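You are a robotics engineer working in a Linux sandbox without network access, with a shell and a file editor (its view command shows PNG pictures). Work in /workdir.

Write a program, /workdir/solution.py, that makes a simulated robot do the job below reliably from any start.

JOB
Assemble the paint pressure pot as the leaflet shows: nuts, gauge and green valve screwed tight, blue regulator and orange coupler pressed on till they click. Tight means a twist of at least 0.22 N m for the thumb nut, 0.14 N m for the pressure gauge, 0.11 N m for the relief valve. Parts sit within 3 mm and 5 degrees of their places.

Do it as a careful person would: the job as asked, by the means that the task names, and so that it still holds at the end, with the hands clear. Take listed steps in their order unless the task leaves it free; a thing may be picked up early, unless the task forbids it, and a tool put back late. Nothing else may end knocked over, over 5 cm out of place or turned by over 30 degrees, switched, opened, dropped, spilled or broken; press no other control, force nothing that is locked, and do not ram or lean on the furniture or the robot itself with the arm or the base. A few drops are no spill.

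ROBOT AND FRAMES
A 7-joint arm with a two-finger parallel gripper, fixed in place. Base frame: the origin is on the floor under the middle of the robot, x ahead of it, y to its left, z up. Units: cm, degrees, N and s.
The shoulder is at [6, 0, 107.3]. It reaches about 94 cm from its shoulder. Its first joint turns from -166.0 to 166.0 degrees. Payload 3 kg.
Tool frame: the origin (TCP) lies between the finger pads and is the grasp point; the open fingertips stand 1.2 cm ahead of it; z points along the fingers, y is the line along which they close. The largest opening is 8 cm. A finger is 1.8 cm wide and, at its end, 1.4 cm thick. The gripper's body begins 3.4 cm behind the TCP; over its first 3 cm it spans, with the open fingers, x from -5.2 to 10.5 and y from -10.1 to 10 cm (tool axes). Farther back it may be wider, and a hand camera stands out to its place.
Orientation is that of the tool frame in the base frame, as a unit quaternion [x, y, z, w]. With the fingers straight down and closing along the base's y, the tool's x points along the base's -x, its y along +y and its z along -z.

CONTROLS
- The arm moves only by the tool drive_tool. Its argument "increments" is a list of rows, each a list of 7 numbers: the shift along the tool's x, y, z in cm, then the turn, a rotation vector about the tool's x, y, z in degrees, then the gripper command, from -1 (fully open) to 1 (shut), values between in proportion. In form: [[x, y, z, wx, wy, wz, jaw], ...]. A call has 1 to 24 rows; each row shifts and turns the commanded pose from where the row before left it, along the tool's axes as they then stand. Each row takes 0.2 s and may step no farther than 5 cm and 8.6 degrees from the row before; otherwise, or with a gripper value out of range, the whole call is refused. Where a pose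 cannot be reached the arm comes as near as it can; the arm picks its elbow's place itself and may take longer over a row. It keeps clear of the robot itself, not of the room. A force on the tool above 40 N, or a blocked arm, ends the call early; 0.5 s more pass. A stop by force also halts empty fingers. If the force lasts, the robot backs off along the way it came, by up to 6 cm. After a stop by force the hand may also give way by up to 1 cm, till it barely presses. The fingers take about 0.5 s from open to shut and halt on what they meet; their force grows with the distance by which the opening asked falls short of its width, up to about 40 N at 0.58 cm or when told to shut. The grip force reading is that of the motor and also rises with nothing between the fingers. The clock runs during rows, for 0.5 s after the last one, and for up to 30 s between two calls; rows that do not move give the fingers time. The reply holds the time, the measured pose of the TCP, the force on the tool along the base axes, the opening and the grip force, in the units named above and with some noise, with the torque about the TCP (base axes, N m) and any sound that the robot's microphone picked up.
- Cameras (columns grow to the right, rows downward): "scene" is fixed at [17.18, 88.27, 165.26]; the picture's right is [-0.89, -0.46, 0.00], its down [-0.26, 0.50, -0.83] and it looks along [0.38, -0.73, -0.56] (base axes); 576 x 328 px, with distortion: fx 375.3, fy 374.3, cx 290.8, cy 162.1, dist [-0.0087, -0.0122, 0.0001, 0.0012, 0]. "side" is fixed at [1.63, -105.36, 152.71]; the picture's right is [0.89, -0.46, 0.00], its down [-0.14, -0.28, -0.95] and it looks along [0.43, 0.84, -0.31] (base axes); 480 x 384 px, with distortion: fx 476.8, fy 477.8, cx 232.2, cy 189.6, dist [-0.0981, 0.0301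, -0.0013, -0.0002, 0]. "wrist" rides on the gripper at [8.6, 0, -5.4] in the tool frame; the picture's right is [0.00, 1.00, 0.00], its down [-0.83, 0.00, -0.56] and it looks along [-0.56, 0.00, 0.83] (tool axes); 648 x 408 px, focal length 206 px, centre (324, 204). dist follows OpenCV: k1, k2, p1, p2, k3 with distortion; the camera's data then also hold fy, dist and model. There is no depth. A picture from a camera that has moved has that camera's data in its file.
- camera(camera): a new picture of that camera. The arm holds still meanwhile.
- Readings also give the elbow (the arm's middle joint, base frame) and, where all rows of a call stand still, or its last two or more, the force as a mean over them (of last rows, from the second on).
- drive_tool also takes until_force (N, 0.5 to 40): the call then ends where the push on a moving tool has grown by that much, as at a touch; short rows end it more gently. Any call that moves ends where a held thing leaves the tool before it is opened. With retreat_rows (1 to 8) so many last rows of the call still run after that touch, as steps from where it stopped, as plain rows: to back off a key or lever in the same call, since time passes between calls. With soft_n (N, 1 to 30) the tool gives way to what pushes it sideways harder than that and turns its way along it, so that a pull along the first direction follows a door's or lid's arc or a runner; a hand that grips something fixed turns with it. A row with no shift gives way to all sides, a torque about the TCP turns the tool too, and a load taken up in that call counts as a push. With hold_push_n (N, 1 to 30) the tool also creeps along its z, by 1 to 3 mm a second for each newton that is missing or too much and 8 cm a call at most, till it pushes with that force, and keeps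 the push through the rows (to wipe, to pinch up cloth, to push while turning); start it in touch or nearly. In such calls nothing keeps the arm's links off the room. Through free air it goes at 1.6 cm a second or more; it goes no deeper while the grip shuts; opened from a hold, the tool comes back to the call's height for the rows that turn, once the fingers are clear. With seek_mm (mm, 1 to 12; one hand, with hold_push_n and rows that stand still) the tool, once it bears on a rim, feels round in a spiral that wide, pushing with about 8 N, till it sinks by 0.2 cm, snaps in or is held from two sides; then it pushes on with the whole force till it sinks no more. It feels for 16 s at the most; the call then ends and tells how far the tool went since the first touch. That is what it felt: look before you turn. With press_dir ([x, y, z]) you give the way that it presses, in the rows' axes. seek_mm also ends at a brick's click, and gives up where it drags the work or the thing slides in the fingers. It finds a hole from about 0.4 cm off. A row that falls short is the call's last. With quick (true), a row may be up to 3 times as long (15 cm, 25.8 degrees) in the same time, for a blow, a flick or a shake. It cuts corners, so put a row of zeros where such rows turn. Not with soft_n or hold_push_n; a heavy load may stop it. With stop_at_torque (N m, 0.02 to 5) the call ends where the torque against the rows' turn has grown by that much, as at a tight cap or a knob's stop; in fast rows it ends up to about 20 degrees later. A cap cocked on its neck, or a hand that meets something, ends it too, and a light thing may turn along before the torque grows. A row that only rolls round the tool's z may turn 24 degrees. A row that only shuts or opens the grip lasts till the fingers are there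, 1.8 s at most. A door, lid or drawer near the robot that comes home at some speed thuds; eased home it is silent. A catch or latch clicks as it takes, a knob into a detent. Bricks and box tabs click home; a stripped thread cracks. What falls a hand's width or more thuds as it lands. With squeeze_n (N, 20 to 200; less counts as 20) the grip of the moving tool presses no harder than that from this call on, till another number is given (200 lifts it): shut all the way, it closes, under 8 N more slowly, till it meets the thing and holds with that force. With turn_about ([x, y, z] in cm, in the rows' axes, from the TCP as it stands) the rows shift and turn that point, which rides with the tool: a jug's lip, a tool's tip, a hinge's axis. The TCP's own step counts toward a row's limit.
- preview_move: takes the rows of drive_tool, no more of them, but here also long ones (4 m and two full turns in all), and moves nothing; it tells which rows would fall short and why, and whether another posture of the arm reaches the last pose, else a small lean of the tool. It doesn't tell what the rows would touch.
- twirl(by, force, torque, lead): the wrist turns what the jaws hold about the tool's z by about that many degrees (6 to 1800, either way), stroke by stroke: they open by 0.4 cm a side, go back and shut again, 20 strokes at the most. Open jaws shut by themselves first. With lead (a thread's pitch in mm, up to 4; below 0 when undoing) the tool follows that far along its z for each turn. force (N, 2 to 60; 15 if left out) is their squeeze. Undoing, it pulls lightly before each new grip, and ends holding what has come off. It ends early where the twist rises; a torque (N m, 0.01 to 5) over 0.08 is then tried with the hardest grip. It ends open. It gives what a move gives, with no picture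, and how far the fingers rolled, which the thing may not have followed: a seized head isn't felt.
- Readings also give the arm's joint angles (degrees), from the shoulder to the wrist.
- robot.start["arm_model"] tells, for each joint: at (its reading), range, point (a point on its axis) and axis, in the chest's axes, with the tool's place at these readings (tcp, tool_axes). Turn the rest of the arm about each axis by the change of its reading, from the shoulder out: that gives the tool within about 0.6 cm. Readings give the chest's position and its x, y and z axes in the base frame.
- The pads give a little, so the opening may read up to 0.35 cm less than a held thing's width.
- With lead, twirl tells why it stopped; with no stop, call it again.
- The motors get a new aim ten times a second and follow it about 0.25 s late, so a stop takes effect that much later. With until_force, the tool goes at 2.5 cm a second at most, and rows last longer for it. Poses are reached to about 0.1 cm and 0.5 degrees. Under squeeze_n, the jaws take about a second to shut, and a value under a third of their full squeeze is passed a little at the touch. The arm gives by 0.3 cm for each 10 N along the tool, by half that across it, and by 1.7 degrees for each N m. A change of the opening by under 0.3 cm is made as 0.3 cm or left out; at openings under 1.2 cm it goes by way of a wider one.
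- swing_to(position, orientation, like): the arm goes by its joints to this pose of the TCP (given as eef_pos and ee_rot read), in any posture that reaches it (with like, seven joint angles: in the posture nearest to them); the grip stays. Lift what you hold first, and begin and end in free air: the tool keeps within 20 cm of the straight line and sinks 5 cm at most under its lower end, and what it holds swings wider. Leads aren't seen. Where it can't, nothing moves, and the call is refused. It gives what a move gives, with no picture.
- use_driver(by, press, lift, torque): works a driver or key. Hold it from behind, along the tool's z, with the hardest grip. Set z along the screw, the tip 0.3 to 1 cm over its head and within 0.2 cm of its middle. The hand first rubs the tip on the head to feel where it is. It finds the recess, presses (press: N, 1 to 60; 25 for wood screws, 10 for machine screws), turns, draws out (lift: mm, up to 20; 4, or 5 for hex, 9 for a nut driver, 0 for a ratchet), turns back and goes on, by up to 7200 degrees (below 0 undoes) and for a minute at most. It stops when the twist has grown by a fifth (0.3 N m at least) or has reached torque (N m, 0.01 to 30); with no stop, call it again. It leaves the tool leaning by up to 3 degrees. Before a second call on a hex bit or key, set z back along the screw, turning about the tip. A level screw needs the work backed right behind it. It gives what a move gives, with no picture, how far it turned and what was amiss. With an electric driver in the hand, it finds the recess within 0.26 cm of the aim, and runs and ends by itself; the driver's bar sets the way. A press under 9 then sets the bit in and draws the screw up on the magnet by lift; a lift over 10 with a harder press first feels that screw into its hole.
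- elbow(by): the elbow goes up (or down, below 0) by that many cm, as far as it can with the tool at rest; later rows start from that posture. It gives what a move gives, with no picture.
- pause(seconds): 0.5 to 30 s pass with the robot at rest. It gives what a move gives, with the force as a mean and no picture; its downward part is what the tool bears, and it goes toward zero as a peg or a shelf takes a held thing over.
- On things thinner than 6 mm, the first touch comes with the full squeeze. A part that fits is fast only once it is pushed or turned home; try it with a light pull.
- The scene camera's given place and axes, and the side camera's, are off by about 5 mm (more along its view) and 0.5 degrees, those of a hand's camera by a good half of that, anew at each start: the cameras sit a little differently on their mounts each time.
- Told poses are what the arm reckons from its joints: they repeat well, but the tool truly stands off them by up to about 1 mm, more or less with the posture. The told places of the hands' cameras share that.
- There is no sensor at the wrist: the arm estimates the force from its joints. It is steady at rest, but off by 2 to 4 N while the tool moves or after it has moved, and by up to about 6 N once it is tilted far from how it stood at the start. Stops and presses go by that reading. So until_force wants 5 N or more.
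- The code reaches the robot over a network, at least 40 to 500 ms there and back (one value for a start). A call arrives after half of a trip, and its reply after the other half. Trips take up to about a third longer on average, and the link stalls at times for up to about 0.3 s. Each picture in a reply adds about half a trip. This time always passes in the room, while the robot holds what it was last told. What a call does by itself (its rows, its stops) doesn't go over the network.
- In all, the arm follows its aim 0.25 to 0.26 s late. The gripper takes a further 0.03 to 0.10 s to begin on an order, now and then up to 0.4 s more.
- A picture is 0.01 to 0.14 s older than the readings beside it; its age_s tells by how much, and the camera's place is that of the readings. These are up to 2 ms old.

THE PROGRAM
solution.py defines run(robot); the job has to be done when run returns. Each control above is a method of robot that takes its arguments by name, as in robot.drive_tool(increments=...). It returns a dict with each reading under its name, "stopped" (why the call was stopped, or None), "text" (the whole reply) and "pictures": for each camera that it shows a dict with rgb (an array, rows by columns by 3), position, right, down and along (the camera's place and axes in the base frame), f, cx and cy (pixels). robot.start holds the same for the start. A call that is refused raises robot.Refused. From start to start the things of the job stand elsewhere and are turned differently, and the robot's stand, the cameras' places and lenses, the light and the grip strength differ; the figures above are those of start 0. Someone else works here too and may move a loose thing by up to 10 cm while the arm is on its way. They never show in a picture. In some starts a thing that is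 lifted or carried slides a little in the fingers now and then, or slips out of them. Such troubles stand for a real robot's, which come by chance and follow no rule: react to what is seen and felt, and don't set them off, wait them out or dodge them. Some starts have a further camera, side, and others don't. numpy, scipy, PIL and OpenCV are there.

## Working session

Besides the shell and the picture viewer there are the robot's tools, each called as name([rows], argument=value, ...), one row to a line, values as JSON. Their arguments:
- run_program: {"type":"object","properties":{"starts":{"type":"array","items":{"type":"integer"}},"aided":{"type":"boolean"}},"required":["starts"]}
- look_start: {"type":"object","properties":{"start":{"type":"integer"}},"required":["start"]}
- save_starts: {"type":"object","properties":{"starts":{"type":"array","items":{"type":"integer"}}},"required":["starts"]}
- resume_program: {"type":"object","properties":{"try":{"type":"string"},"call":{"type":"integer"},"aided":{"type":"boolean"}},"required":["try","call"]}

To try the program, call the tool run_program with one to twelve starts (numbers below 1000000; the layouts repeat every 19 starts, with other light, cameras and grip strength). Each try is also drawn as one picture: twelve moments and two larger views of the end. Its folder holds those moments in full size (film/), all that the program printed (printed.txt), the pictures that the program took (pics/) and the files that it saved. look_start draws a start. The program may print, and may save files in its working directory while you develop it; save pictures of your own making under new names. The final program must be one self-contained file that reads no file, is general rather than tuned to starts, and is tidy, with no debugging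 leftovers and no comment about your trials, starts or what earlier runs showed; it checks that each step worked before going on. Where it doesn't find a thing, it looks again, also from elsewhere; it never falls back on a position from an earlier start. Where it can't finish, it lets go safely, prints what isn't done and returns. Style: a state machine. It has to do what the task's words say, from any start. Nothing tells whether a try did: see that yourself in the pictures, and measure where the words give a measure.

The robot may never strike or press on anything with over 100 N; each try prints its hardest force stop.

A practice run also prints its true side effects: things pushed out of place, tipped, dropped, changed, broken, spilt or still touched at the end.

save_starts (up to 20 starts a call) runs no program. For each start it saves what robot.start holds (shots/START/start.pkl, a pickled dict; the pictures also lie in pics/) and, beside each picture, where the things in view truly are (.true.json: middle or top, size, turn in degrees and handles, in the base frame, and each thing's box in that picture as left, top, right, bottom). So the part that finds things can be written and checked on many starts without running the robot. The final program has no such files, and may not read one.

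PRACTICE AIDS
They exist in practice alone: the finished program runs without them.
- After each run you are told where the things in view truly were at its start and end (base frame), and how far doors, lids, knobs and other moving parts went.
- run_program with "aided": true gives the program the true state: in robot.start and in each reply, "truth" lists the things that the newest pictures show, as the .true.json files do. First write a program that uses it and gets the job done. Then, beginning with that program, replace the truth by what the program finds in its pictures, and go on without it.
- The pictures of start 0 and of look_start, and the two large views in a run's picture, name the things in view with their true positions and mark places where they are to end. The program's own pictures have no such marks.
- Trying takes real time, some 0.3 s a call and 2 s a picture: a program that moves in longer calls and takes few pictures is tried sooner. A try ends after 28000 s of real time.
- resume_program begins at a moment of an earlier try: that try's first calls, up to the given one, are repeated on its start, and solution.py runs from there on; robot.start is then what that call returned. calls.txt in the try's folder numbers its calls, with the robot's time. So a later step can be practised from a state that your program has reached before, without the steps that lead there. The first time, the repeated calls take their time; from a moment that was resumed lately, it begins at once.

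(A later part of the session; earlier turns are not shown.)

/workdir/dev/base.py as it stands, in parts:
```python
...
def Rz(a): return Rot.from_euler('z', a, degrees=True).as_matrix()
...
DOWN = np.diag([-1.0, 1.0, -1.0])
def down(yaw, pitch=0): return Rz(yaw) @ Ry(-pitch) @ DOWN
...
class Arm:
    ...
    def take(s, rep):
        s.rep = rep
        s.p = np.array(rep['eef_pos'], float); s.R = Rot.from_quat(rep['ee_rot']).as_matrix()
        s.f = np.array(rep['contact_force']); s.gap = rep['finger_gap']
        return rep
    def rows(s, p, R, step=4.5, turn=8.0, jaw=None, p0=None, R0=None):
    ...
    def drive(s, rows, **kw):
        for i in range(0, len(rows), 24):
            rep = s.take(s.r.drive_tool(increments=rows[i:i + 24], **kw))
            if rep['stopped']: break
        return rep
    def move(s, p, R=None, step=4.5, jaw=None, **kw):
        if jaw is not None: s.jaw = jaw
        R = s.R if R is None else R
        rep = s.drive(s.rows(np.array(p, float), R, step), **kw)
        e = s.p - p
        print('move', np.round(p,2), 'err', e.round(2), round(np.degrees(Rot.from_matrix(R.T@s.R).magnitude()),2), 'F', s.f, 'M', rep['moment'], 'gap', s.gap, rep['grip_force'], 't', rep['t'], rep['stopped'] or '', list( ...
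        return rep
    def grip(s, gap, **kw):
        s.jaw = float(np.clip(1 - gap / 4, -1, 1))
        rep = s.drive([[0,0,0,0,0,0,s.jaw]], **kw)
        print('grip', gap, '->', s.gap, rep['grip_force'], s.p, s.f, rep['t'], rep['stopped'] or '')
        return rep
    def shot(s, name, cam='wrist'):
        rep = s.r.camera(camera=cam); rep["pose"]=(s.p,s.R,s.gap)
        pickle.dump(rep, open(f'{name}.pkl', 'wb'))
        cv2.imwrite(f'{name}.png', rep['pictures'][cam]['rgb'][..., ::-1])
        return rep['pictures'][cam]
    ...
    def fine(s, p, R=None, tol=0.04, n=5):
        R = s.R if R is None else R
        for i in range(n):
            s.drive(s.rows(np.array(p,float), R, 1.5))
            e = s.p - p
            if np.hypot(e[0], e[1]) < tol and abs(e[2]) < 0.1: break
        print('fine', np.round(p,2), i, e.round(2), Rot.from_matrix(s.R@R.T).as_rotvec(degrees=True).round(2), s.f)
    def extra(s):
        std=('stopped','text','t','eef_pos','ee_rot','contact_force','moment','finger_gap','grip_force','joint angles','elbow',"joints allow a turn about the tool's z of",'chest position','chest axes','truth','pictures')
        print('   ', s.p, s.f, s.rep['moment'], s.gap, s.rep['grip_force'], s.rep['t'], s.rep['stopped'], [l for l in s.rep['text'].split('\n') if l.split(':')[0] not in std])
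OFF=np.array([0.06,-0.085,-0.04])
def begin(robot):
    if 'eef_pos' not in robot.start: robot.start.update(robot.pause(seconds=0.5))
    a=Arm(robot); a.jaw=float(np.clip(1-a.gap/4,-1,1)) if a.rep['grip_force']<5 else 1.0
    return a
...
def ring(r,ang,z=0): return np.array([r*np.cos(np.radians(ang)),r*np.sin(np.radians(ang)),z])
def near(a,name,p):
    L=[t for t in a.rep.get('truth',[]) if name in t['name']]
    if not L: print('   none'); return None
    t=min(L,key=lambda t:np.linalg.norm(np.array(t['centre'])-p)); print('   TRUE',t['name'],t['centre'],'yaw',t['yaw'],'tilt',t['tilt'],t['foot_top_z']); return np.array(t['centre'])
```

View /workdir/v/a.png

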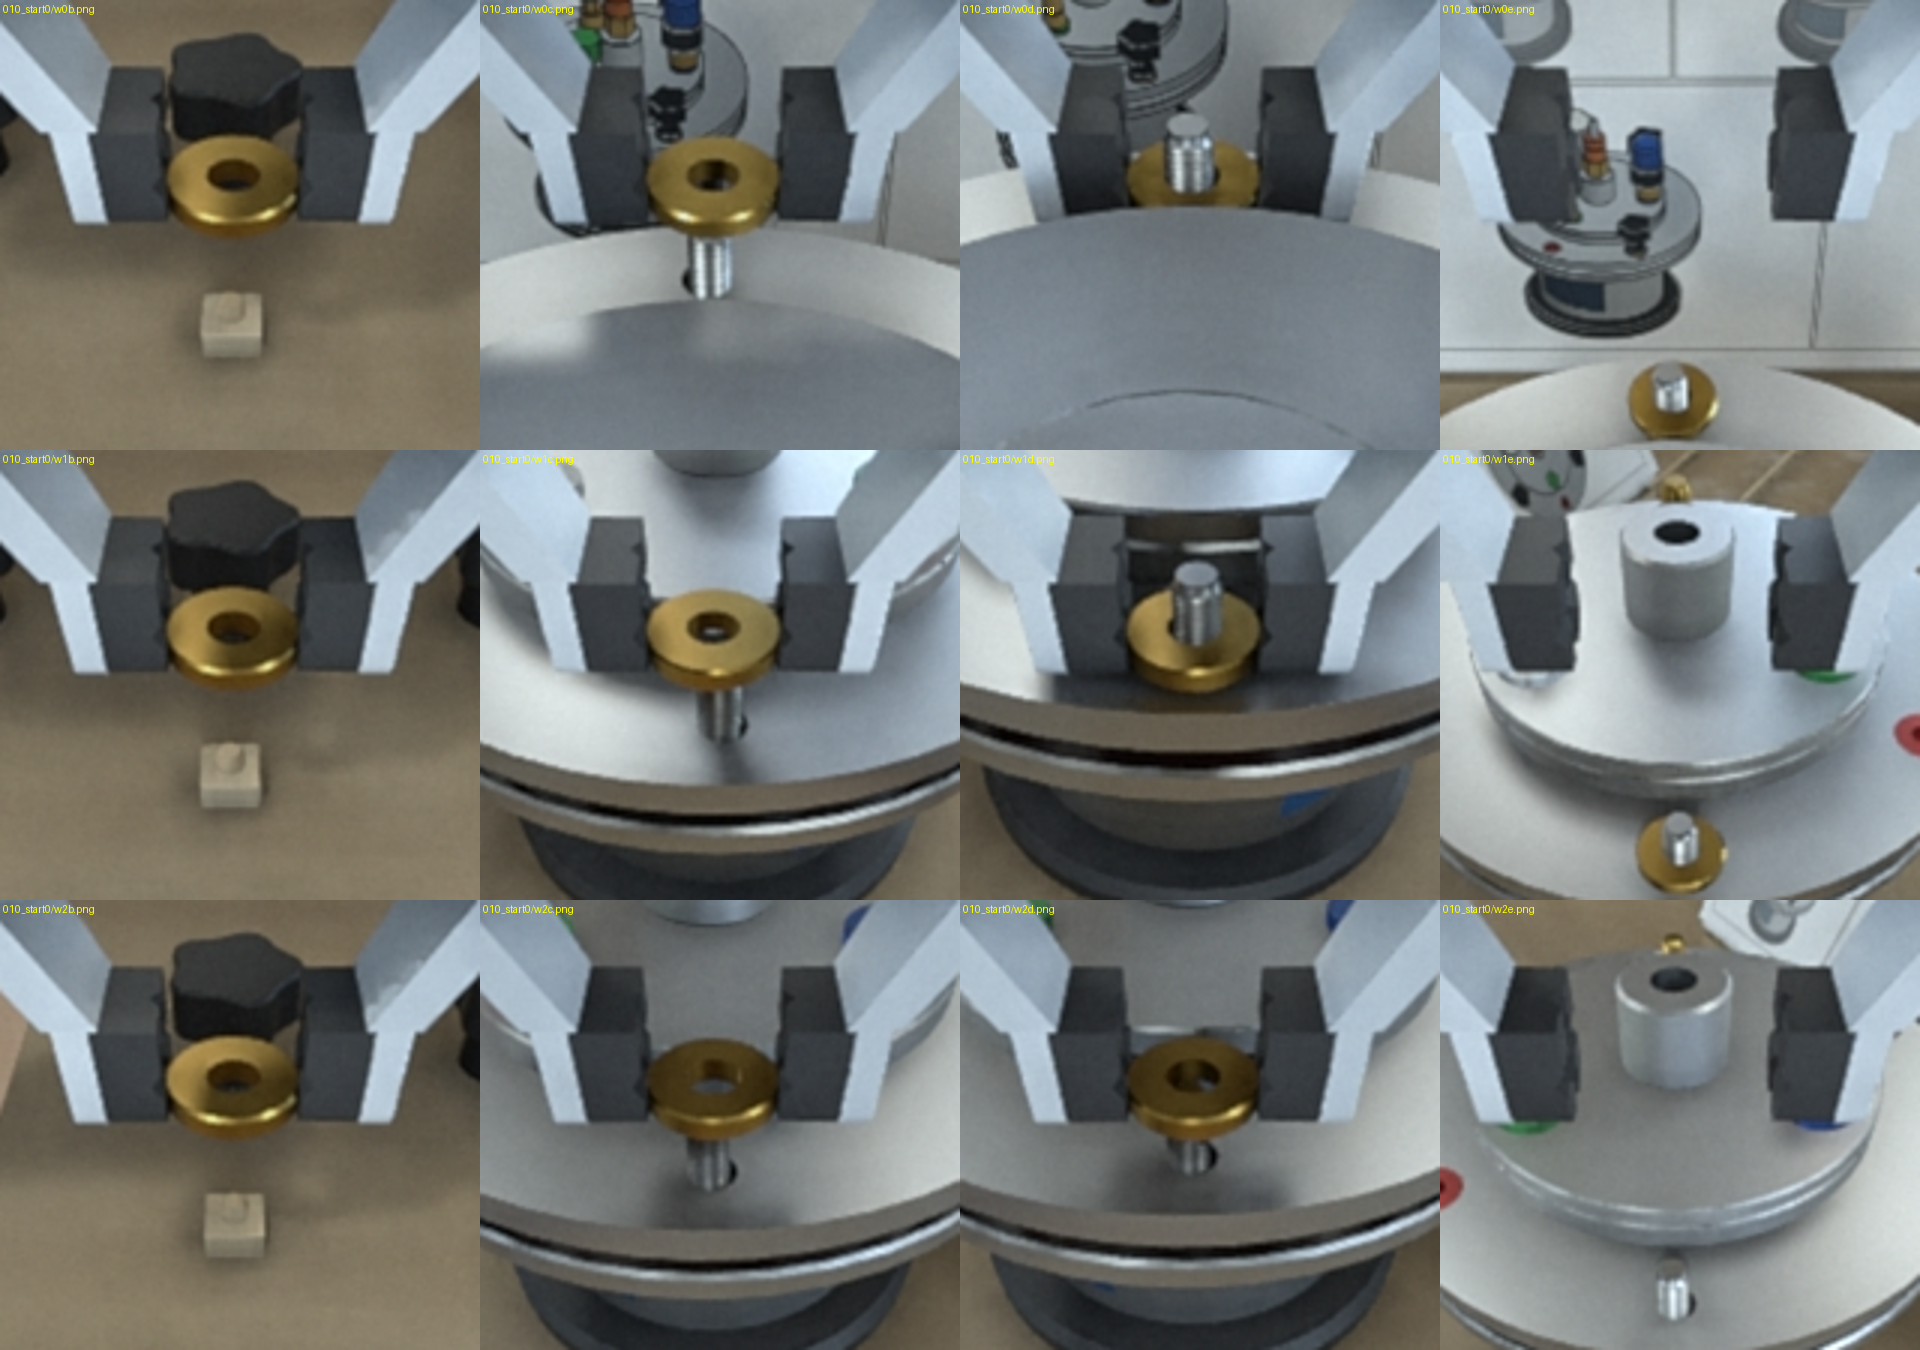

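```bash
cd /workdir; tail -7 runs/010_start0/calls.txt; cat dev/base.py > solution.py; cat >> solution.py <<'EOF'
def run(robot):
    a=begin(robot); R=down(60); s=pot+ring(8.1,240,2.8)
    a.drive([[0,0,0,0,0,0,1]]*4,hold_push_n=4,seek_mm=3); a.extra(); near(a,'washer',a.p)
    a.move([a.p[0],a.p[1],s[2]-0.15],R,step=0.2,until_force=5); near(a,'washer',a.p)
    a.grip(3.2); a.move(s+[0,0,6],R); near(a,'washer',a.p)
    for i,(y,ang,yaw) in enumerate([(34.3,120,0)]):
        R=down(0); w=np.array([57.5,y,97.6])+[0.075,-0.105,-0.02]
        a.jaw=1-4.6/4
        a.move([55,y-5,117],R); a.move(w+[0,0,7],R); a.shot(f'n{i}a'); near(a,'nut',a.p); a.fine(w+[0,0,2.6],R)
        a.grip(0,squeeze_n=20); a.move(w+[0,0,5],R,step=1); a.shot(f'n{i}b'); near(a,'nut',a.p)
        s=pot+ring(8.1,ang,2.8); R=down(yaw)
        a.move([55,y-3,118]); a.move(s+[0,0,6],R); a.fine(s+[0,0,3.0],R); a.shot(f'n{i}c'); near(a,'nut',a.p)
        a.move(s+[0,0,1.6],R,step=0.2,until_force=5); a.shot(f'n{i}d'); near(a,'nut',a.p)
        a.take(robot.twirl(by=360,force=15,torque=0.28,lead=1.25)); a.extra(); print(a.rep['joint angles']); a.shot(f'n{i}e'); near(a,'nut',a.p)
EOF
```

```text
127 179.4 s drive_tool
128 179.9 s camera
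129 181.8 s drive_tool
130 182.2 s camera
131 183.7 s drive_tool
132 185.0 s drive_tool
133 185.3 s camera
```

resume_program(try="010_start0", call=130, aided=true)

```text
start 0: the program ran to its end; ended at 243 s after 23 calls; force stops 0; side effects: none; picture: runs/011_start0/film.png
truly, at the start (base frame, cm): lid gasket middle [75.0, -22.3, 98.7], turned -90.0 degrees; pot liner middle [64.0, -8.0, 102.3], turned -90.0 degrees; pot lid middle [72.5, 43.0, 99.9], turned -90.0 degrees; brass washer middle [51.5, 48.5, 98.5], turned -90.0 degrees; brass washer middle [51.5, 41.5, 98.5], turned -90.0 degrees; brass washer middle [51.5, 34.5, 98.5], turned -90.0 degrees; pickup tube middle [60.5, -21.0, 104.8], turned -90.0 degrees; thumb nut middle [57.5, 48.3, 98.9], turned -90.0 degrees; thumb nut middle [57.5, 41.3, 98.9], turned -90.0 degrees; thumb nut middle [57.5, 34.3, 98.9], turned -90.0 degrees; pressure gauge middle [52.0, -20.0, 99.8], turned -90.0 degrees; relief valve middle [52.0, -13.5, 99.6], turned -90.0 degrees; air regulator middle [52.0, -27.0, 100.2], turned -90.0 degrees; hose coupler middle [52.0, -7.5, 99.4], turned -90.0 degrees
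truly, at the end (base frame, cm): pot lid middle [60.4, 11.5, 109.7], turned -89.0 degrees; brass washer middle [56.3, 4.5, 108.4], turned -30.0 degrees; brass washer middle [56.4, 18.6, 108.4], turned -148.0 degrees; pickup tube middle [60.5, -21.0, 104.8], turned -90.0 degrees; thumb nut middle [57.5, 48.3, 98.9], turned -90.0 degrees; thumb nut middle [57.5, 41.3, 98.9], turned -90.0 degrees; thumb nut middle [56.4, 18.4, 110.6], turned -90.0 degrees; pressure gauge middle [52.0, -20.0, 99.8], turned -90.0 degrees; relief valve middle [52.0, -13.5, 99.6], turned -90.0 degrees; air regulator middle [52.0, -27.0, 100.2], turned -90.0 degrees; hose coupler middle [52.0, -7.5, 99.4], turned -90.0 degrees; pressure pot body middle [60.4, 11.6, 103.6], turned -90.0 degrees; pressure pot work board middle [70.0, 11.5, 97.0], turned -90.0 degrees; leaflet middle [83.7, 11.5, 115.4], turned -90.0 degrees
truly, parts that move: palm sander switch turns from 0 (shut) to 50 (open) degrees: -0 at the start, -0 to -0 on the way, -0 at the end; palm sander battery catch turns from 0 (shut) to 20 (open) degrees: -0 at the start, -0 to -0 on the way, -0 at the end
it sank and bears again, or is held from two sides; the commanded pose is now the measured one ['mean force: [0.71, 0.55, 3.13]', 'the tool went since the first touch: [-0.08, 0.19, -1.25]', 'stopped in row 4: it sank and bears again, or is held from two sides; the commanded pose is now the measured one']
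   TRUE brass washer [56.4, 4.5, 108.6] yaw -30.0 tilt 1 [108.3, 108.8]
move [ 56.43   4.57 109.41] err [0.   0.   0.01] 0.26 F [ 0.8 -0.5  0.7] M [0.33, 0.22, 0.09] gap 2.11 18.9 t 188.4  [] 
   TRUE brass washer [56.4, 4.5, 108.5] yaw -30.0 tilt 1 [108.3, 108.8]
grip 3.2 -> 3.22 0.1 [ 56.44   4.57 109.43] [ 1.5 -0.3  1. ] 189.5 
move [ 56.51   4.4  115.56] err [ 0.03 -0.04 -0.03] 0.1 F [-0.5  0.7  0. ] M [0.02, 0.08, -0.18] gap 3.22 0.2 t 190.8  [] 
   TRUE brass washer [56.4, 4.5, 108.4] yaw -30.0 tilt 0 [108.2, 108.6]
move [ 55.   29.3 117. ] err [-0.12  0.09 -0.04] 0.23 F [-0.1 -0.5 -0.1] M [0.16, 0.03, -0.14] gap 4.62 0.1 t 193.5  [] 
move [ 57.58  34.2  104.58] err [ 0.   -0.02  0.06] 0.36 F [ 0.1 -0.5 -0.9] M [0.2, 0.08, 0.03] gap 4.62 0.1 t 195.2  [] 
   TRUE thumb nut [57.5, 34.3, 98.9] yaw -90.0 tilt 0 [97.6, 100.3]
fine [ 57.58  34.2  100.18] 0 [-0.01  0.02 -0.04] [-0.11 -0.23  0.11] [ 1.7 -1.3  0.8]
grip 0 -> 3.0 19.9 [ 57.55  34.22 100.13] [ 1.5 -1.4  0.9] 199.2 
move [ 57.58  34.2  102.58] err [ 0.02 -0.02 -0.02] 0.49 F [-1.1  0.3 -0.9] M [-0.15, 0.11, -0.04] gap 3.0 19.2 t 200.7  [] 
   TRUE thumb nut [57.5, 34.2, 101.4] yaw -90.0 tilt 1 [100.0, 102.8]
move [ 55.   31.3 118. ] err [-0.05  0.    0.05] 0.0 F [ 1.5 -0.4 -0.8] M [0.12, 0.13, 0.01] gap 3.0 19.9 t 202.9  [] 
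move [ 56.51  18.43 115.56] err [-0.02  0.15  0.02] 0.16 F [ 1.6  1.5 -0.7] M [-0.05, 0.23, -0.02] gap 3.0 19.9 t 205.2  [] 
fine [ 56.51  18.43 112.56] 4 [-0.04  0.03 -0.03] [ 0.   -0.11  0.34] [0.  0.  0.8]
   TRUE thumb nut [56.4, 18.4, 111.4] yaw -90.0 tilt 0 [110.0, 112.7]
move [ 56.51  18.43 111.16] err [-0.01 -0.04  0.72] 0.36 F [2.2 0.  1.4] M [0.08, 0.36, -0.03] gap 3.0 19.6 t 214.3 stopped in row 5: the force on the tool changed by as much as was asked; the commanded pose now lies on the row's line, as far along as the tool got [] 
   TRUE thumb nut [56.4, 18.4, 110.7] yaw -89.0 tilt 0 [109.3, 112.0]
    [ 56.28  18.43 111.79] [ 1.7  0.7 -0.9] [0.06, 0.31, -0.04] 4.7 0.0 242.5 None ['mean force: [1.65, 0.75, -0.9]', 'fingers rolled: 360.0', 'strokes: 3']
[8.8, -4.2, 11.1, 116.6, 0.8, 67.1, 19.6]
   TRUE thumb nut [56.4, 18.4, 110.6] yaw -90.0 tilt 0 [109.2, 111.9]
```

```bash
cd /workdir; tail -3 runs/011_start0/calls.txt; cat dev/base.py > solution.py; cat >> solution.py <<'EOF'
def run(robot):
    a=begin(robot)
    for k in range(8):
        a.take(robot.twirl(by=360,force=15,torque=0.28,lead=1.25)); a.extra(); near(a,'nut',a.p); near(a,'pot body',a.p)
        if a.rep['stopped'] or a.rep['fingers rolled']<350: break
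    print(a.rep['text'])
    a.shot('e')
EOF
```

```text
151 214.7 s camera
152 242.5 s twirl
153 242.8 s camera
```

resume_program(try="011_start0", call=153, aided=true)

```text
start 0: the program ran to its end; ended at 400 s after 7 calls; force stops 0; side effects: none; picture: runs/012_start0/film.png
truly, at the start (base frame, cm): lid gasket middle [75.0, -22.3, 98.7], turned -90.0 degrees; pot liner middle [64.0, -8.0, 102.3], turned -90.0 degrees; pot lid middle [72.5, 43.0, 99.9], turned -90.0 degrees; brass washer middle [51.5, 48.5, 98.5], turned -90.0 degrees; brass washer middle [51.5, 41.5, 98.5], turned -90.0 degrees; brass washer middle [51.5, 34.5, 98.5], turned -90.0 degrees; pickup tube middle [60.5, -21.0, 104.8], turned -90.0 degrees; thumb nut middle [57.5, 48.3, 98.9], turned -90.0 degrees; thumb nut middle [57.5, 41.3, 98.9], turned -90.0 degrees; thumb nut middle [57.5, 34.3, 98.9], turned -90.0 degrees; pressure gauge middle [52.0, -20.0, 99.8], turned -90.0 degrees; relief valve middle [52.0, -13.5, 99.6], turned -90.0 degrees; air regulator middle [52.0, -27.0, 100.2], turned -90.0 degrees; hose coupler middle [52.0, -7.5, 99.4], turned -90.0 degrees
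truly, at the end (base frame, cm): pot lid middle [60.2, 11.8, 109.7], turned -88.0 degrees; brass washer middle [56.3, 4.7, 108.4], turned -29.0 degrees; brass washer middle [56.0, 18.7, 108.4], turned -147.0 degrees; pickup tube middle [60.5, -21.0, 104.8], turned -90.0 degrees; thumb nut middle [57.5, 48.3, 98.9], turned -90.0 degrees; thumb nut middle [57.5, 41.3, 98.9], turned -90.0 degrees; thumb nut middle [56.0, 18.6, 109.9], turned -103.0 degrees; pressure gauge middle [52.0, -20.0, 99.8], turned -90.0 degrees; relief valve middle [52.0, -13.5, 99.6], turned -90.0 degrees; air regulator middle [52.0, -27.0, 100.2], turned -90.0 degrees; hose coupler middle [52.0, -7.5, 99.4], turned -90.0 degrees; pressure pot body middle [60.3, 11.8, 103.6], turned -89.0 degrees; pressure pot work board middle [70.0, 11.5, 97.0], turned -90.0 degrees; leaflet middle [83.7, 11.5, 115.4], turned -90.0 degrees
truly, parts that move: palm sander switch turns from 0 (shut) to 50 (open) degrees: -0 at the start, -0 to -0 on the way, -0 at the end
    [ 56.31  18.43 111.64] [0.4 0.5 0. ] [0.16, 0.12, -0.05] 4.62 0.1 271.6 None ['mean force: [0.21, 0.83, -0.01]', 'fingers rolled: 360.0', 'strokes: 3']
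   TRUE thumb nut [56.3, 18.4, 110.4] yaw -90.0 tilt 0 [109.1, 111.8]
   TRUE pressure pot body [60.4, 11.6, 103.6] yaw -90.0 tilt 0 [97.6, 109.6]
    [ 56.25  18.49 111.5 ] [ 1.4 -1.7  0.2] [0.31, 0.16, -0.13] 4.62 0.1 300.4 None ['mean force: [0.92, -1.65, 0.13]', 'fingers rolled: 360.0', 'strokes: 3']
   TRUE thumb nut [56.3, 18.5, 110.3] yaw -90.0 tilt 0 [109.0, 111.7]
   TRUE pressure pot body [60.4, 11.7, 103.6] yaw -90.0 tilt 0 [97.6, 109.6]
    [ 56.08  18.49 111.4 ] [1.2 0.  1.6] [0.17, 0.09, -0.08] 4.74 0.1 329.2 None ['mean force: [1.09, -0.06, 1.45]', 'fingers rolled: 360.0', 'strokes: 3']
   TRUE thumb nut [56.2, 18.5, 110.2] yaw -90.0 tilt 0 [108.8, 111.5]
   TRUE pressure pot body [60.3, 11.7, 103.6] yaw -89.0 tilt 0 [97.6, 109.6]
    [ 56.06  18.55 111.29] [1.4 0.2 0. ] [0.2, 0.21, -0.05] 4.74 0.1 358.4 None ['mean force: [1.3, 0.09, -0.08]', 'fingers rolled: 360.0', 'strokes: 3']
   TRUE thumb nut [56.1, 18.5, 110.1] yaw -91.0 tilt 0 [108.7, 111.4]
   TRUE pressure pot body [60.3, 11.7, 103.6] yaw -89.0 tilt 0 [97.6, 109.6]
    [ 56.08  18.63 111.18] [ 0.3 -0.7 -0.8] [0.25, 0.03, 0.0] 4.74 0.0 387.2 None ['mean force: [-0.04, -0.52, -0.41]', 'fingers rolled: 360.0', 'strokes: 3']
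   TRUE thumb nut [56.1, 18.6, 109.9] yaw -91.0 tilt 0 [108.6, 111.3]
   TRUE pressure pot body [60.3, 11.8, 103.6] yaw -89.0 tilt 0 [97.6, 109.6]
    [ 56.08  18.55 111.21] [0.2 0.8 0. ] [0.13, 0.39, -0.02] 4.74 0.0 399.7 the twist at the wrist rose to the torque asked for ['mean force: [0.11, 0.76, -0.04]', 'fingers rolled: 2.0', 'strokes: 2']
   TRUE thumb nut [56.0, 18.6, 109.9] yaw -103.0 tilt 0 [108.6, 111.3]
   TRUE pressure pot body [60.3, 11.8, 103.6] yaw -89.0 tilt 0 [97.6, 109.6]
t: 399.7
eef_pos: [56.08, 18.55, 111.21]
ee_rot: [0.112, 0.993, -0.02, 0.018]
contact_force: [0.2, 0.8, 0.0]
mean force: [0.11, 0.76, -0.04]
moment: [0.13, 0.39, -0.02]
finger_gap: 4.74
grip_force: 0.0
joint angles: [9.2, -4.5, 11.7, 117.8, -2.2, 65.8, 34.6]
elbow: [11.21, 2.5, 139.41]
chest position: [0.01, 0.02, 107.31]
chest axes: [[1.0, 0.0, 0.0], [0.0, 1.0, 0.0], [0.0, 0.0, 1.0]]
fingers rolled: 2.0
strokes: 2
stopped: the twist at the wrist rose to the torque asked for
```

```bash
cd /workdir; tail -2 runs/012_start0/calls.txt; cat dev/base.py > solution.py; cat >> solution.py <<'EOF'
def run(robot):
    a=begin(robot)
    for tq in (0.28,0.35,0.45,0.6,0.8,1.0,1.3):
        a.fine(a.p.copy(),Rz(np.degrees(np.arctan2(a.R[1,1],a.R[0,1]))-90)@DOWN,n=1)
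        a.take(robot.twirl(by=90,force=15,torque=tq,lead=1.25)); print(tq); a.extra(); near(a,'nut',a.p); near(a,'pot body',a.p)
EOF
```

```text
159 399.7 s twirl
160 400.1 s camera
```

resume_program(try="012_start0", call=160, aided=true)

```text
start 0: the program ran to its end; ended at 512 s after 14 calls; force stops 0; side effects: none; picture: runs/013_start0/film.png
truly, at the start (base frame, cm): lid gasket middle [75.0, -22.3, 98.7], turned -90.0 degrees; pot liner middle [64.0, -8.0, 102.3], turned -90.0 degrees; pot lid middle [72.5, 43.0, 99.9], turned -90.0 degrees; brass washer middle [51.5, 48.5, 98.5], turned -90.0 degrees; brass washer middle [51.5, 41.5, 98.5], turned -90.0 degrees; brass washer middle [51.5, 34.5, 98.5], turned -90.0 degrees; pickup tube middle [60.5, -21.0, 104.8], turned -90.0 degrees; thumb nut middle [57.5, 48.3, 98.9], turned -90.0 degrees; thumb nut middle [57.5, 41.3, 98.9], turned -90.0 degrees; thumb nut middle [57.5, 34.3, 98.9], turned -90.0 degrees; pressure gauge middle [52.0, -20.0, 99.8], turned -90.0 degrees; relief valve middle [52.0, -13.5, 99.6], turned -90.0 degrees; air regulator middle [52.0, -27.0, 100.2], turned -90.0 degrees; hose coupler middle [52.0, -7.5, 99.4], turned -90.0 degrees
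truly, at the end (base frame, cm): pot lid middle [59.9, 12.0, 109.7], turned -89.0 degrees; brass washer middle [56.0, 5.0, 108.4], turned -30.0 degrees; brass washer middle [55.9, 19.0, 108.4], turned -148.0 degrees; brass washer middle [68.0, 12.0, 108.4], turned -91.0 degrees; pickup tube middle [60.5, -21.0, 104.8], turned -90.0 degrees; thumb nut middle [57.5, 48.3, 98.9], turned -90.0 degrees; thumb nut middle [57.5, 41.3, 98.9], turned -90.0 degrees; thumb nut middle [55.8, 18.9, 109.9], turned -133.0 degrees; pressure gauge middle [52.0, -20.0, 99.8], turned -90.0 degrees; relief valve middle [52.0, -13.5, 99.6], turned -90.0 degrees; air regulator middle [52.0, -27.0, 100.2], turned -90.0 degrees; hose coupler middle [52.0, -7.5, 99.4], turned -90.0 degrees; pressure pot body middle [60.0, 12.0, 103.6], turned -90.0 degrees; pressure pot work board middle [70.0, 11.5, 97.0], turned -90.0 degrees; leaflet middle [83.7, 11.5, 115.4], turned -90.0 degrees
1.25] 0 [ 0.01  0.01 -0.01] [ 0.1  -0.13 -0.  ] [ 3.3  1.  -0.2]
0.35
    [ 56.14  18.52 111.27] [0.5 0.2 1. ] [0.07, 0.12, 0.0] 4.7 0.1 427.0 the twist at the wrist rose to the torque asked for ['mean force: [0.54, 0.34, 0.99]', 'fingers rolled: 1.0', 'strokes: 2']
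   TRUE thumb nut [56.0, 18.6, 109.9] yaw -110.0 tilt 0 [108.6, 111.3]
   TRUE pressure pot body [60.3, 11.8, 103.6] yaw -89.0 tilt 0 [97.6, 109.6]
fine [ 56.14  18.52 111.27] 0 [ 0.   -0.02  0.  ] [ 0.23 -0.04  0.  ] [ 0.2  0.  -0.8]
0.45
    [ 56.17  18.46 111.27] [1.2 0.  1.5] [0.04, 0.25, 0.04] 4.62 0.1 440.8 the twist at the wrist rose to the torque asked for ['mean force: [1.34, 0.09, 1.51]', 'fingers rolled: 1.0', 'strokes: 2']
   TRUE thumb nut [56.0, 18.6, 109.9] yaw -118.0 tilt 0 [108.6, 111.3]
   TRUE pressure pot body [60.3, 11.8, 103.6] yaw -89.0 tilt 0 [97.6, 109.6]
fine [ 56.17  18.46 111.27] 0 [ 0.01 -0.01  0.  ] [ 0.11 -0.03  0.  ] [ 1.8 -0.9  0.9]
0.6
    [ 56.28  18.33 111.27] [ 1.2 -0.4 -0.8] [0.18, 0.31, 0.08] 4.62 0.0 458.7 None ['mean force: [1.11, -0.31, -0.82]', 'fingers rolled: 90.0', 'strokes: 2']
   TRUE thumb nut [55.9, 18.6, 109.9] yaw -123.0 tilt 0 [108.6, 111.3]
   TRUE pressure pot body [60.2, 11.8, 103.6] yaw -89.0 tilt 0 [97.6, 109.6]
fine [ 56.28  18.33 111.27] 0 [0. 0. 0.] [ 0.05  0.1  -0.  ] [ 1.2 -0.4 -0.8]
0.8
    [ 56.71  17.79 111.33] [1.3 0.  0.8] [0.08, 0.31, 0.01] 4.88 0.0 487.3 the twist at the wrist rose to the torque asked for ['mean force: [1.89, 0.0, 0.78]', 'fingers rolled: 81.0', 'strokes: 2']
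   TRUE thumb nut [55.8, 18.5, 109.9] yaw -131.0 tilt 0 [108.6, 111.3]
   TRUE pressure pot body [60.1, 11.8, 103.6] yaw -88.0 tilt 0 [97.6, 109.6]
fine [ 56.71  17.79 111.33] 0 [ 0.   -0.01 -0.01] [ 0.21 -0.09 -0.  ] [1.8 0.5 0.7]
1.0
    [ 57.17  16.75 111.09] [0.2 0.7 1.2] [0.02, 0.16, -0.09] 0.0 22.5 505.9 the grip shut on nothing ['mean force: [0.21, 0.78, 1.22]', 'fingers rolled: 10.0', 'strokes: 1']
   TRUE thumb nut [55.8, 18.9, 109.9] yaw -133.0 tilt 0 [108.6, 111.3]
   TRUE pressure pot body [60.0, 12.0, 103.6] yaw -90.0 tilt 0 [97.6, 109.6]
fine [ 57.17  16.75 111.09] 0 [0. 0. 0.] [-0.06 -0.1  -0.  ] [0.2 0.7 1.3]
1.3
    [ 57.17  16.75 111.09] [0.1 0.8 1.3] [-0.01, 0.15, -0.07] 0.0 0.1 511.6 the jaws are shut, and hold nothing ['mean force: [0.2, 0.84, 1.28]', 'fingers rolled: 0.0', 'strokes: 0']
   TRUE thumb nut [55.8, 18.9, 109.9] yaw -133.0 tilt 0 [108.6, 111.3]
   TRUE pressure pot body [60.0, 12.0, 103.6] yaw -90.0 tilt 0 [97.6, 109.6]
```

```bash
cd /workdir; cat runs/013_start0/printed.txt | cut -c1-220 | grep -v ^fine
```

```text
0.28
    [ 56.09  18.54 111.25] [1.9 0.9 0.3] [-0.09, 0.32, 0.0] 4.7 0.1 413.5 the twist at the wrist rose to the torque asked for ['mean force: [2.07, 0.88, 0.35]', 'fingers rolled: 2.0', 'strokes: 2']
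   TRUE thumb nut [56.0, 18.6, 109.9] yaw -105.0 tilt 0 [108.6, 111.3]
   TRUE pressure pot body [60.3, 11.8, 103.6] yaw -89.0 tilt 0 [97.6, 109.6]
0.35
    [ 56.14  18.52 111.27] [0.5 0.2 1. ] [0.07, 0.12, 0.0] 4.7 0.1 427.0 the twist at the wrist rose to the torque asked for ['mean force: [0.54, 0.34, 0.99]', 'fingers rolled: 1.0', 'strokes: 2']
   TRUE thumb nut [56.0, 18.6, 109.9] yaw -110.0 tilt 0 [108.6, 111.3]
   TRUE pressure pot body [60.3, 11.8, 103.6] yaw -89.0 tilt 0 [97.6, 109.6]
0.45
    [ 56.17  18.46 111.27] [1.2 0.  1.5] [0.04, 0.25, 0.04] 4.62 0.1 440.8 the twist at the wrist rose to the torque asked for ['mean force: [1.34, 0.09, 1.51]', 'fingers rolled: 1.0', 'strokes: 2']
   TRUE thumb nut [56.0, 18.6, 109.9] yaw -118.0 tilt 0 [108.6, 111.3]
   TRUE pressure pot body [60.3, 11.8, 103.6] yaw -89.0 tilt 0 [97.6, 109.6]
0.6
    [ 56.28  18.33 111.27] [ 1.2 -0.4 -0.8] [0.18, 0.31, 0.08] 4.62 0.0 458.7 None ['mean force: [1.11, -0.31, -0.82]', 'fingers rolled: 90.0', 'strokes: 2']
   TRUE thumb nut [55.9, 18.6, 109.9] yaw -123.0 tilt 0 [108.6, 111.3]
   TRUE pressure pot body [60.2, 11.8, 103.6] yaw -89.0 tilt 0 [97.6, 109.6]
0.8
    [ 56.71  17.79 111.33] [1.3 0.  0.8] [0.08, 0.31, 0.01] 4.88 0.0 487.3 the twist at the wrist rose to the torque asked for ['mean force: [1.89, 0.0, 0.78]', 'fingers rolled: 81.0', 'strokes: 2']
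   TRUE thumb nut [55.8, 18.5, 109.9] yaw -131.0 tilt 0 [108.6, 111.3]
   TRUE pressure pot body [60.1, 11.8, 103.6] yaw -88.0 tilt 0 [97.6, 109.6]
1.0
    [ 57.17  16.75 111.09] [0.2 0.7 1.2] [0.02, 0.16, -0.09] 0.0 22.5 505.9 the grip shut on nothing ['mean force: [0.21, 0.78, 1.22]', 'fingers rolled: 10.0', 'strokes: 1']
   TRUE thumb nut [55.8, 18.9, 109.9] yaw -133.0 tilt 0 [108.6, 111.3]
   TRUE pressure pot body [60.0, 12.0, 103.6] yaw -90.0 tilt 0 [97.6, 109.6]
1.3
    [ 57.17  16.75 111.09] [0.1 0.8 1.3] [-0.01, 0.15, -0.07] 0.0 0.1 511.6 the jaws are shut, and hold nothing ['mean force: [0.2, 0.84, 1.28]', 'fingers rolled: 0.0', 'strokes: 0']
   TRUE thumb nut [55.8, 18.9, 109.9] yaw -133.0 tilt 0 [108.6, 111.3]
   TRUE pressure pot body [60.0, 12.0, 103.6] yaw -90.0 tilt 0 [97.6, 109.6]
```

```bash
cd /workdir; cat dev/base.py > solution.py; cat >> solution.py <<'EOF'
def yaw_of(R): return np.degrees(np.arctan2(R[1,1],R[0,1]))-90
def run(robot):
    a=begin(robot); T=time.time()
    def clock(): print('   real',round(time.time()-T),'sim',a.rep['t'])
    def roll(deg,jaw,**kw):
        n=math.ceil(abs(deg)/24); return a.drive([[0,0,0,0,0,deg/n,jaw]]*n,**kw)
    def j7(): return a.rep['joint angles'][6]
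    def screw(name,c,width,pitch,sq,tq,n=10):
        c=np.array(c,float); op=1-(width+0.9)/4
        for k in range(n):
            a.jaw=op
            if a.rep['grip_force']>3: a.drive([[0,0,0,0,0,0,op]])
            roll(-189-j7(),op)
            a.drive(a.rows(c,down(yaw_of(a.R))))
            a.grip(0,squeeze_n=sq)
            j=j7(); roll(288,1,stop_at_torque=tq); print('stroke',k,round(j7()-j)); a.extra(); near(a,name,a.p); clock()
            c[2]-=pitch*(j7()-j)/360
            if a.rep['stopped']: break
        a.grip(width+0.9); return c
    def body():
        a.move([62.5,11.5,123],down(0)); a.shot('top'); return near(a,'pot lid',a.p)+OFF+[0,0,-2.3]
    c=screw('nut',[56.46,18.40,111.7],3.2,0.125,20,0.15)
    near(a,'pot body',a.p)
    roll(0-j7(),a.jaw)
    a.take(robot.twirl(by=180,force=15,torque=0.38,lead=1.25)); a.extra(); near(a,'nut',a.p)
    y0=yaw_of(a.R)
    for d in (0,18,36,54):
        a.grip(4); a.move(c,down(y0+d)); a.grip(0,squeeze_n=20)
    a.grip(4); a.move(c+[0,0,8]); clock()
    for name,p,h,w,ang,pitch in (('valve',(52,-13.5),4.0,2.6,180,0.1),('gauge',(52,-20),4.4,4.0,60,0.1)):
        L=body(); R=down(0); a.jaw=1-(w+1.4)/4
        g=np.array([*p,97.6+h-0.1])+[0.07,-0.08,-0.02]
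        a.move([52,-14,120],R); a.move(g+[0,0,4],R); a.shot(name+'a'); a.fine(g,R,n=2); a.grip(0,squeeze_n=20)
        s=L+ring(4.7,ang,2.6+h-0.1)
        a.move(g+[0,0,22],R); a.move(s+[0,0,5],R); a.fine(s+[0,0,1.3],R,n=3); a.shot(name+'b'); near(a,name,a.p)
        a.move(s,R,step=0.2,until_force=5); a.shot(name+'c'); near(a,name,a.p)
        a.drive([[0,0,0,0,0,0,1]]*4,hold_push_n=4,seek_mm=3); a.extra(); near(a,name,a.p)
        c=a.p.copy(); roll(90,1); a.extra(); near(a,name,a.p)
        c=screw(name,c,w,pitch,20,0.1)
        roll(0-j7(),a.jaw)
        for tq in ((0.13,0.2,0.3,0.4) if name=='valve' else (0.16,0.25,0.35,0.5,0.7)):
            a.move(c,down(yaw_of(a.R)))
            a.take(robot.twirl(by=120,force=15,torque=tq,lead=1.0)); print(tq); a.extra(); near(a,name,a.p)
        a.move(c+[0,0,6]); clock()
    L=body(); a.jaw=1-3.2/4
EOF
```

```text
(no output)
```

resume_program(try="011_start0", call=153, aided=true)

```text
start 0: the program ran to its end; ended at 580 s after 103 calls; force stops 0; side effects: none; picture: runs/014_start0/film.png
truly, at the start (base frame, cm): lid gasket middle [75.0, -22.3, 98.7], turned -90.0 degrees; pot liner middle [64.0, -8.0, 102.3], turned -90.0 degrees; pot lid middle [72.5, 43.0, 99.9], turned -90.0 degrees; brass washer middle [51.5, 48.5, 98.5], turned -90.0 degrees; brass washer middle [51.5, 41.5, 98.5], turned -90.0 degrees; brass washer middle [51.5, 34.5, 98.5], turned -90.0 degrees; pickup tube middle [60.5, -21.0, 104.8], turned -90.0 degrees; thumb nut middle [57.5, 48.3, 98.9], turned -90.0 degrees; thumb nut middle [57.5, 41.3, 98.9], turned -90.0 degrees; thumb nut middle [57.5, 34.3, 98.9], turned -90.0 degrees; pressure gauge middle [52.0, -20.0, 99.8], turned -90.0 degrees; relief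 valve middle [52.0, -13.5, 99.6], turned -90.0 degrees; air regulator middle [52.0, -27.0, 100.2], turned -90.0 degrees; hose coupler middle [52.0, -7.5, 99.4], turned -90.0 degrees
truly, at the end (base frame, cm): pot lid middle [60.6, 11.8, 109.7], turned -92.0 degrees; brass washer middle [56.3, 5.0, 108.4], turned -33.0 degrees; brass washer middle [56.8, 18.9, 108.4], turned -151.0 degrees; brass washer middle [68.7, 11.5, 108.4], turned -93.0 degrees; pickup tube middle [60.5, -21.0, 104.8], turned -90.0 degrees; thumb nut middle [57.5, 48.3, 98.9], turned -90.0 degrees; thumb nut middle [57.5, 41.3, 98.9], turned -90.0 degrees; thumb nut middle [56.8, 19.1, 110.5], turned 95.0 degrees; pressure gauge middle [63.1, 15.8, 112.3], turned 59.0 degrees; relief valve middle [55.9, 12.0, 112.0], turned -90.0 degrees; air regulator middle [52.0, -27.0, 100.2], turned -90.0 degrees; hose coupler middle [52.0, -7.5, 99.4], turned -90.0 degrees; pressure pot body middle [60.6, 11.8, 103.6], turned -92.0 degrees; leaflet middle [83.7, 11.5, 115.4], turned -90.0 degrees; pressure pot work board middle [70.0, 11.5, 97.0], turned -90.0 degrees
truly, parts that move: cordless driver battery catch turns from 0 (shut) to 20 (open) degrees: -0 at the start, -0 to -0 on the way, -0 at the end
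 18.6 484.6 stopped in row 12: the torque grew by the amount asked; the commanded pose is now the measured one ['stopped in row 12: the torque grew by the amount asked; the commanded pose is now the measured one']
   TRUE pressure gauge [63.1, 15.8, 112.5] yaw -60.0 tilt 0 [110.3, 114.7]
   real 677 sim 484.6
grip 4.9 -> 4.96 0.0 [ 63.07  15.73 114.56] [0.3 0.4 0.3] 485.7 
move [ 63.09  15.72 114.55] err [ 0.01  0.   -0.01] 0.62 F [ 1.6 -0.4 -0.4] M [0.13, 0.27, -0.06] gap 4.96 0.0 t 488.3  [] 
0.16
    [ 63.06  15.76 114.49] [ 0.5 -0.7  1.8] [0.15, 0.13, 0.01] 5.92 0.1 505.2 None ['mean force: [0.55, -0.7, 1.78]', 'fingers rolled: 120.0', 'strokes: 3']
   TRUE pressure gauge [63.1, 15.8, 112.4] yaw 179.0 tilt 0 [110.2, 114.6]
move [ 63.09  15.72 114.55] err [ 0.04 -0.05  0.03] 0.11 F [-1.1  0.5  1.8] M [0.07, -0.07, 0.02] gap 4.96 0.1 t 506.3  [] 
0.25
    [ 63.12  15.72 114.56] [ 0.6 -0.5  0.7] [0.28, 0.17, 0.0] 5.96 0.1 522.5 None ['mean force: [0.64, -0.62, 0.58]', 'fingers rolled: 120.0', 'strokes: 3']
   TRUE pressure gauge [63.1, 15.7, 112.4] yaw 59.0 tilt 0 [110.2, 114.6]
move [ 63.09  15.72 114.55] err [0.03 0.02 0.03] 0.47 F [-0.5 -0.3  0.9] M [0.24, 0.03, 0.04] gap 4.96 0.1 t 523.5  [] 
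0.35
    [ 63.02  15.71 114.55] [1.7 0.9 0.2] [0.09, 0.4, 0.06] 5.99 0.1 540.5 None ['mean force: [1.52, 0.67, 0.58]', 'fingers rolled: 120.0', 'strokes: 3']
   TRUE pressure gauge [63.1, 15.7, 112.3] yaw -61.0 tilt 0 [110.1, 114.5]
move [ 63.09  15.72 114.55] err [ 0.01  0.08 -0.  ] 0.26 F [ 1.  -1.4 -0.4] M [0.45, 0.24, 0.0] gap 5.03 0.1 t 542.1  [] 
0.5
    [ 63.04  15.79 114.49] [-0.1  0.1 -0.3] [0.16, -0.02, 0.02] 5.92 0.0 558.9 None ['mean force: [-0.02, 0.08, -0.42]', 'fingers rolled: 120.0', 'strokes: 3']
   TRUE pressure gauge [63.1, 15.8, 112.3] yaw 179.0 tilt 0 [110.1, 114.5]
move [ 63.09  15.72 114.55] err [ 0.   -0.01  0.01] 0.26 F [0.5 0.8 0.1] M [-0.02, 0.16, -0.08] gap 4.96 0.0 t 560.0  [] 
0.7
    [ 63.09  15.74 114.54] [ 0.3 -0.1 -1. ] [0.15, 0.17, -0.07] 5.92 0.1 577.0 None ['mean force: [0.32, -0.01, -1.09]', 'fingers rolled: 120.0', 'strokes: 3']
   TRUE pressure gauge [63.1, 15.8, 112.3] yaw 59.0 tilt 0 [110.1, 114.5]
move [ 63.09  15.72 120.55] err [-0.01  0.01 -0.02] 0.0 F [ 1.4  1.2 -1.3] M [-0.04, 0.35, 0.01] gap 4.96 0.1 t 578.3  [] 
   real 963 sim 578.3
move [ 62.5  11.5 123. ] err [-0.04  0.01  0.03] 0.26 F [1.5 0.7 0.9] M [0.08, 0.36, 0.0] gap 4.96 0.1 t 579.6  [] 
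   TRUE pot lid [60.6, 11.8, 109.7] yaw -92.0 tilt 0 [107.4, 112.0]
```

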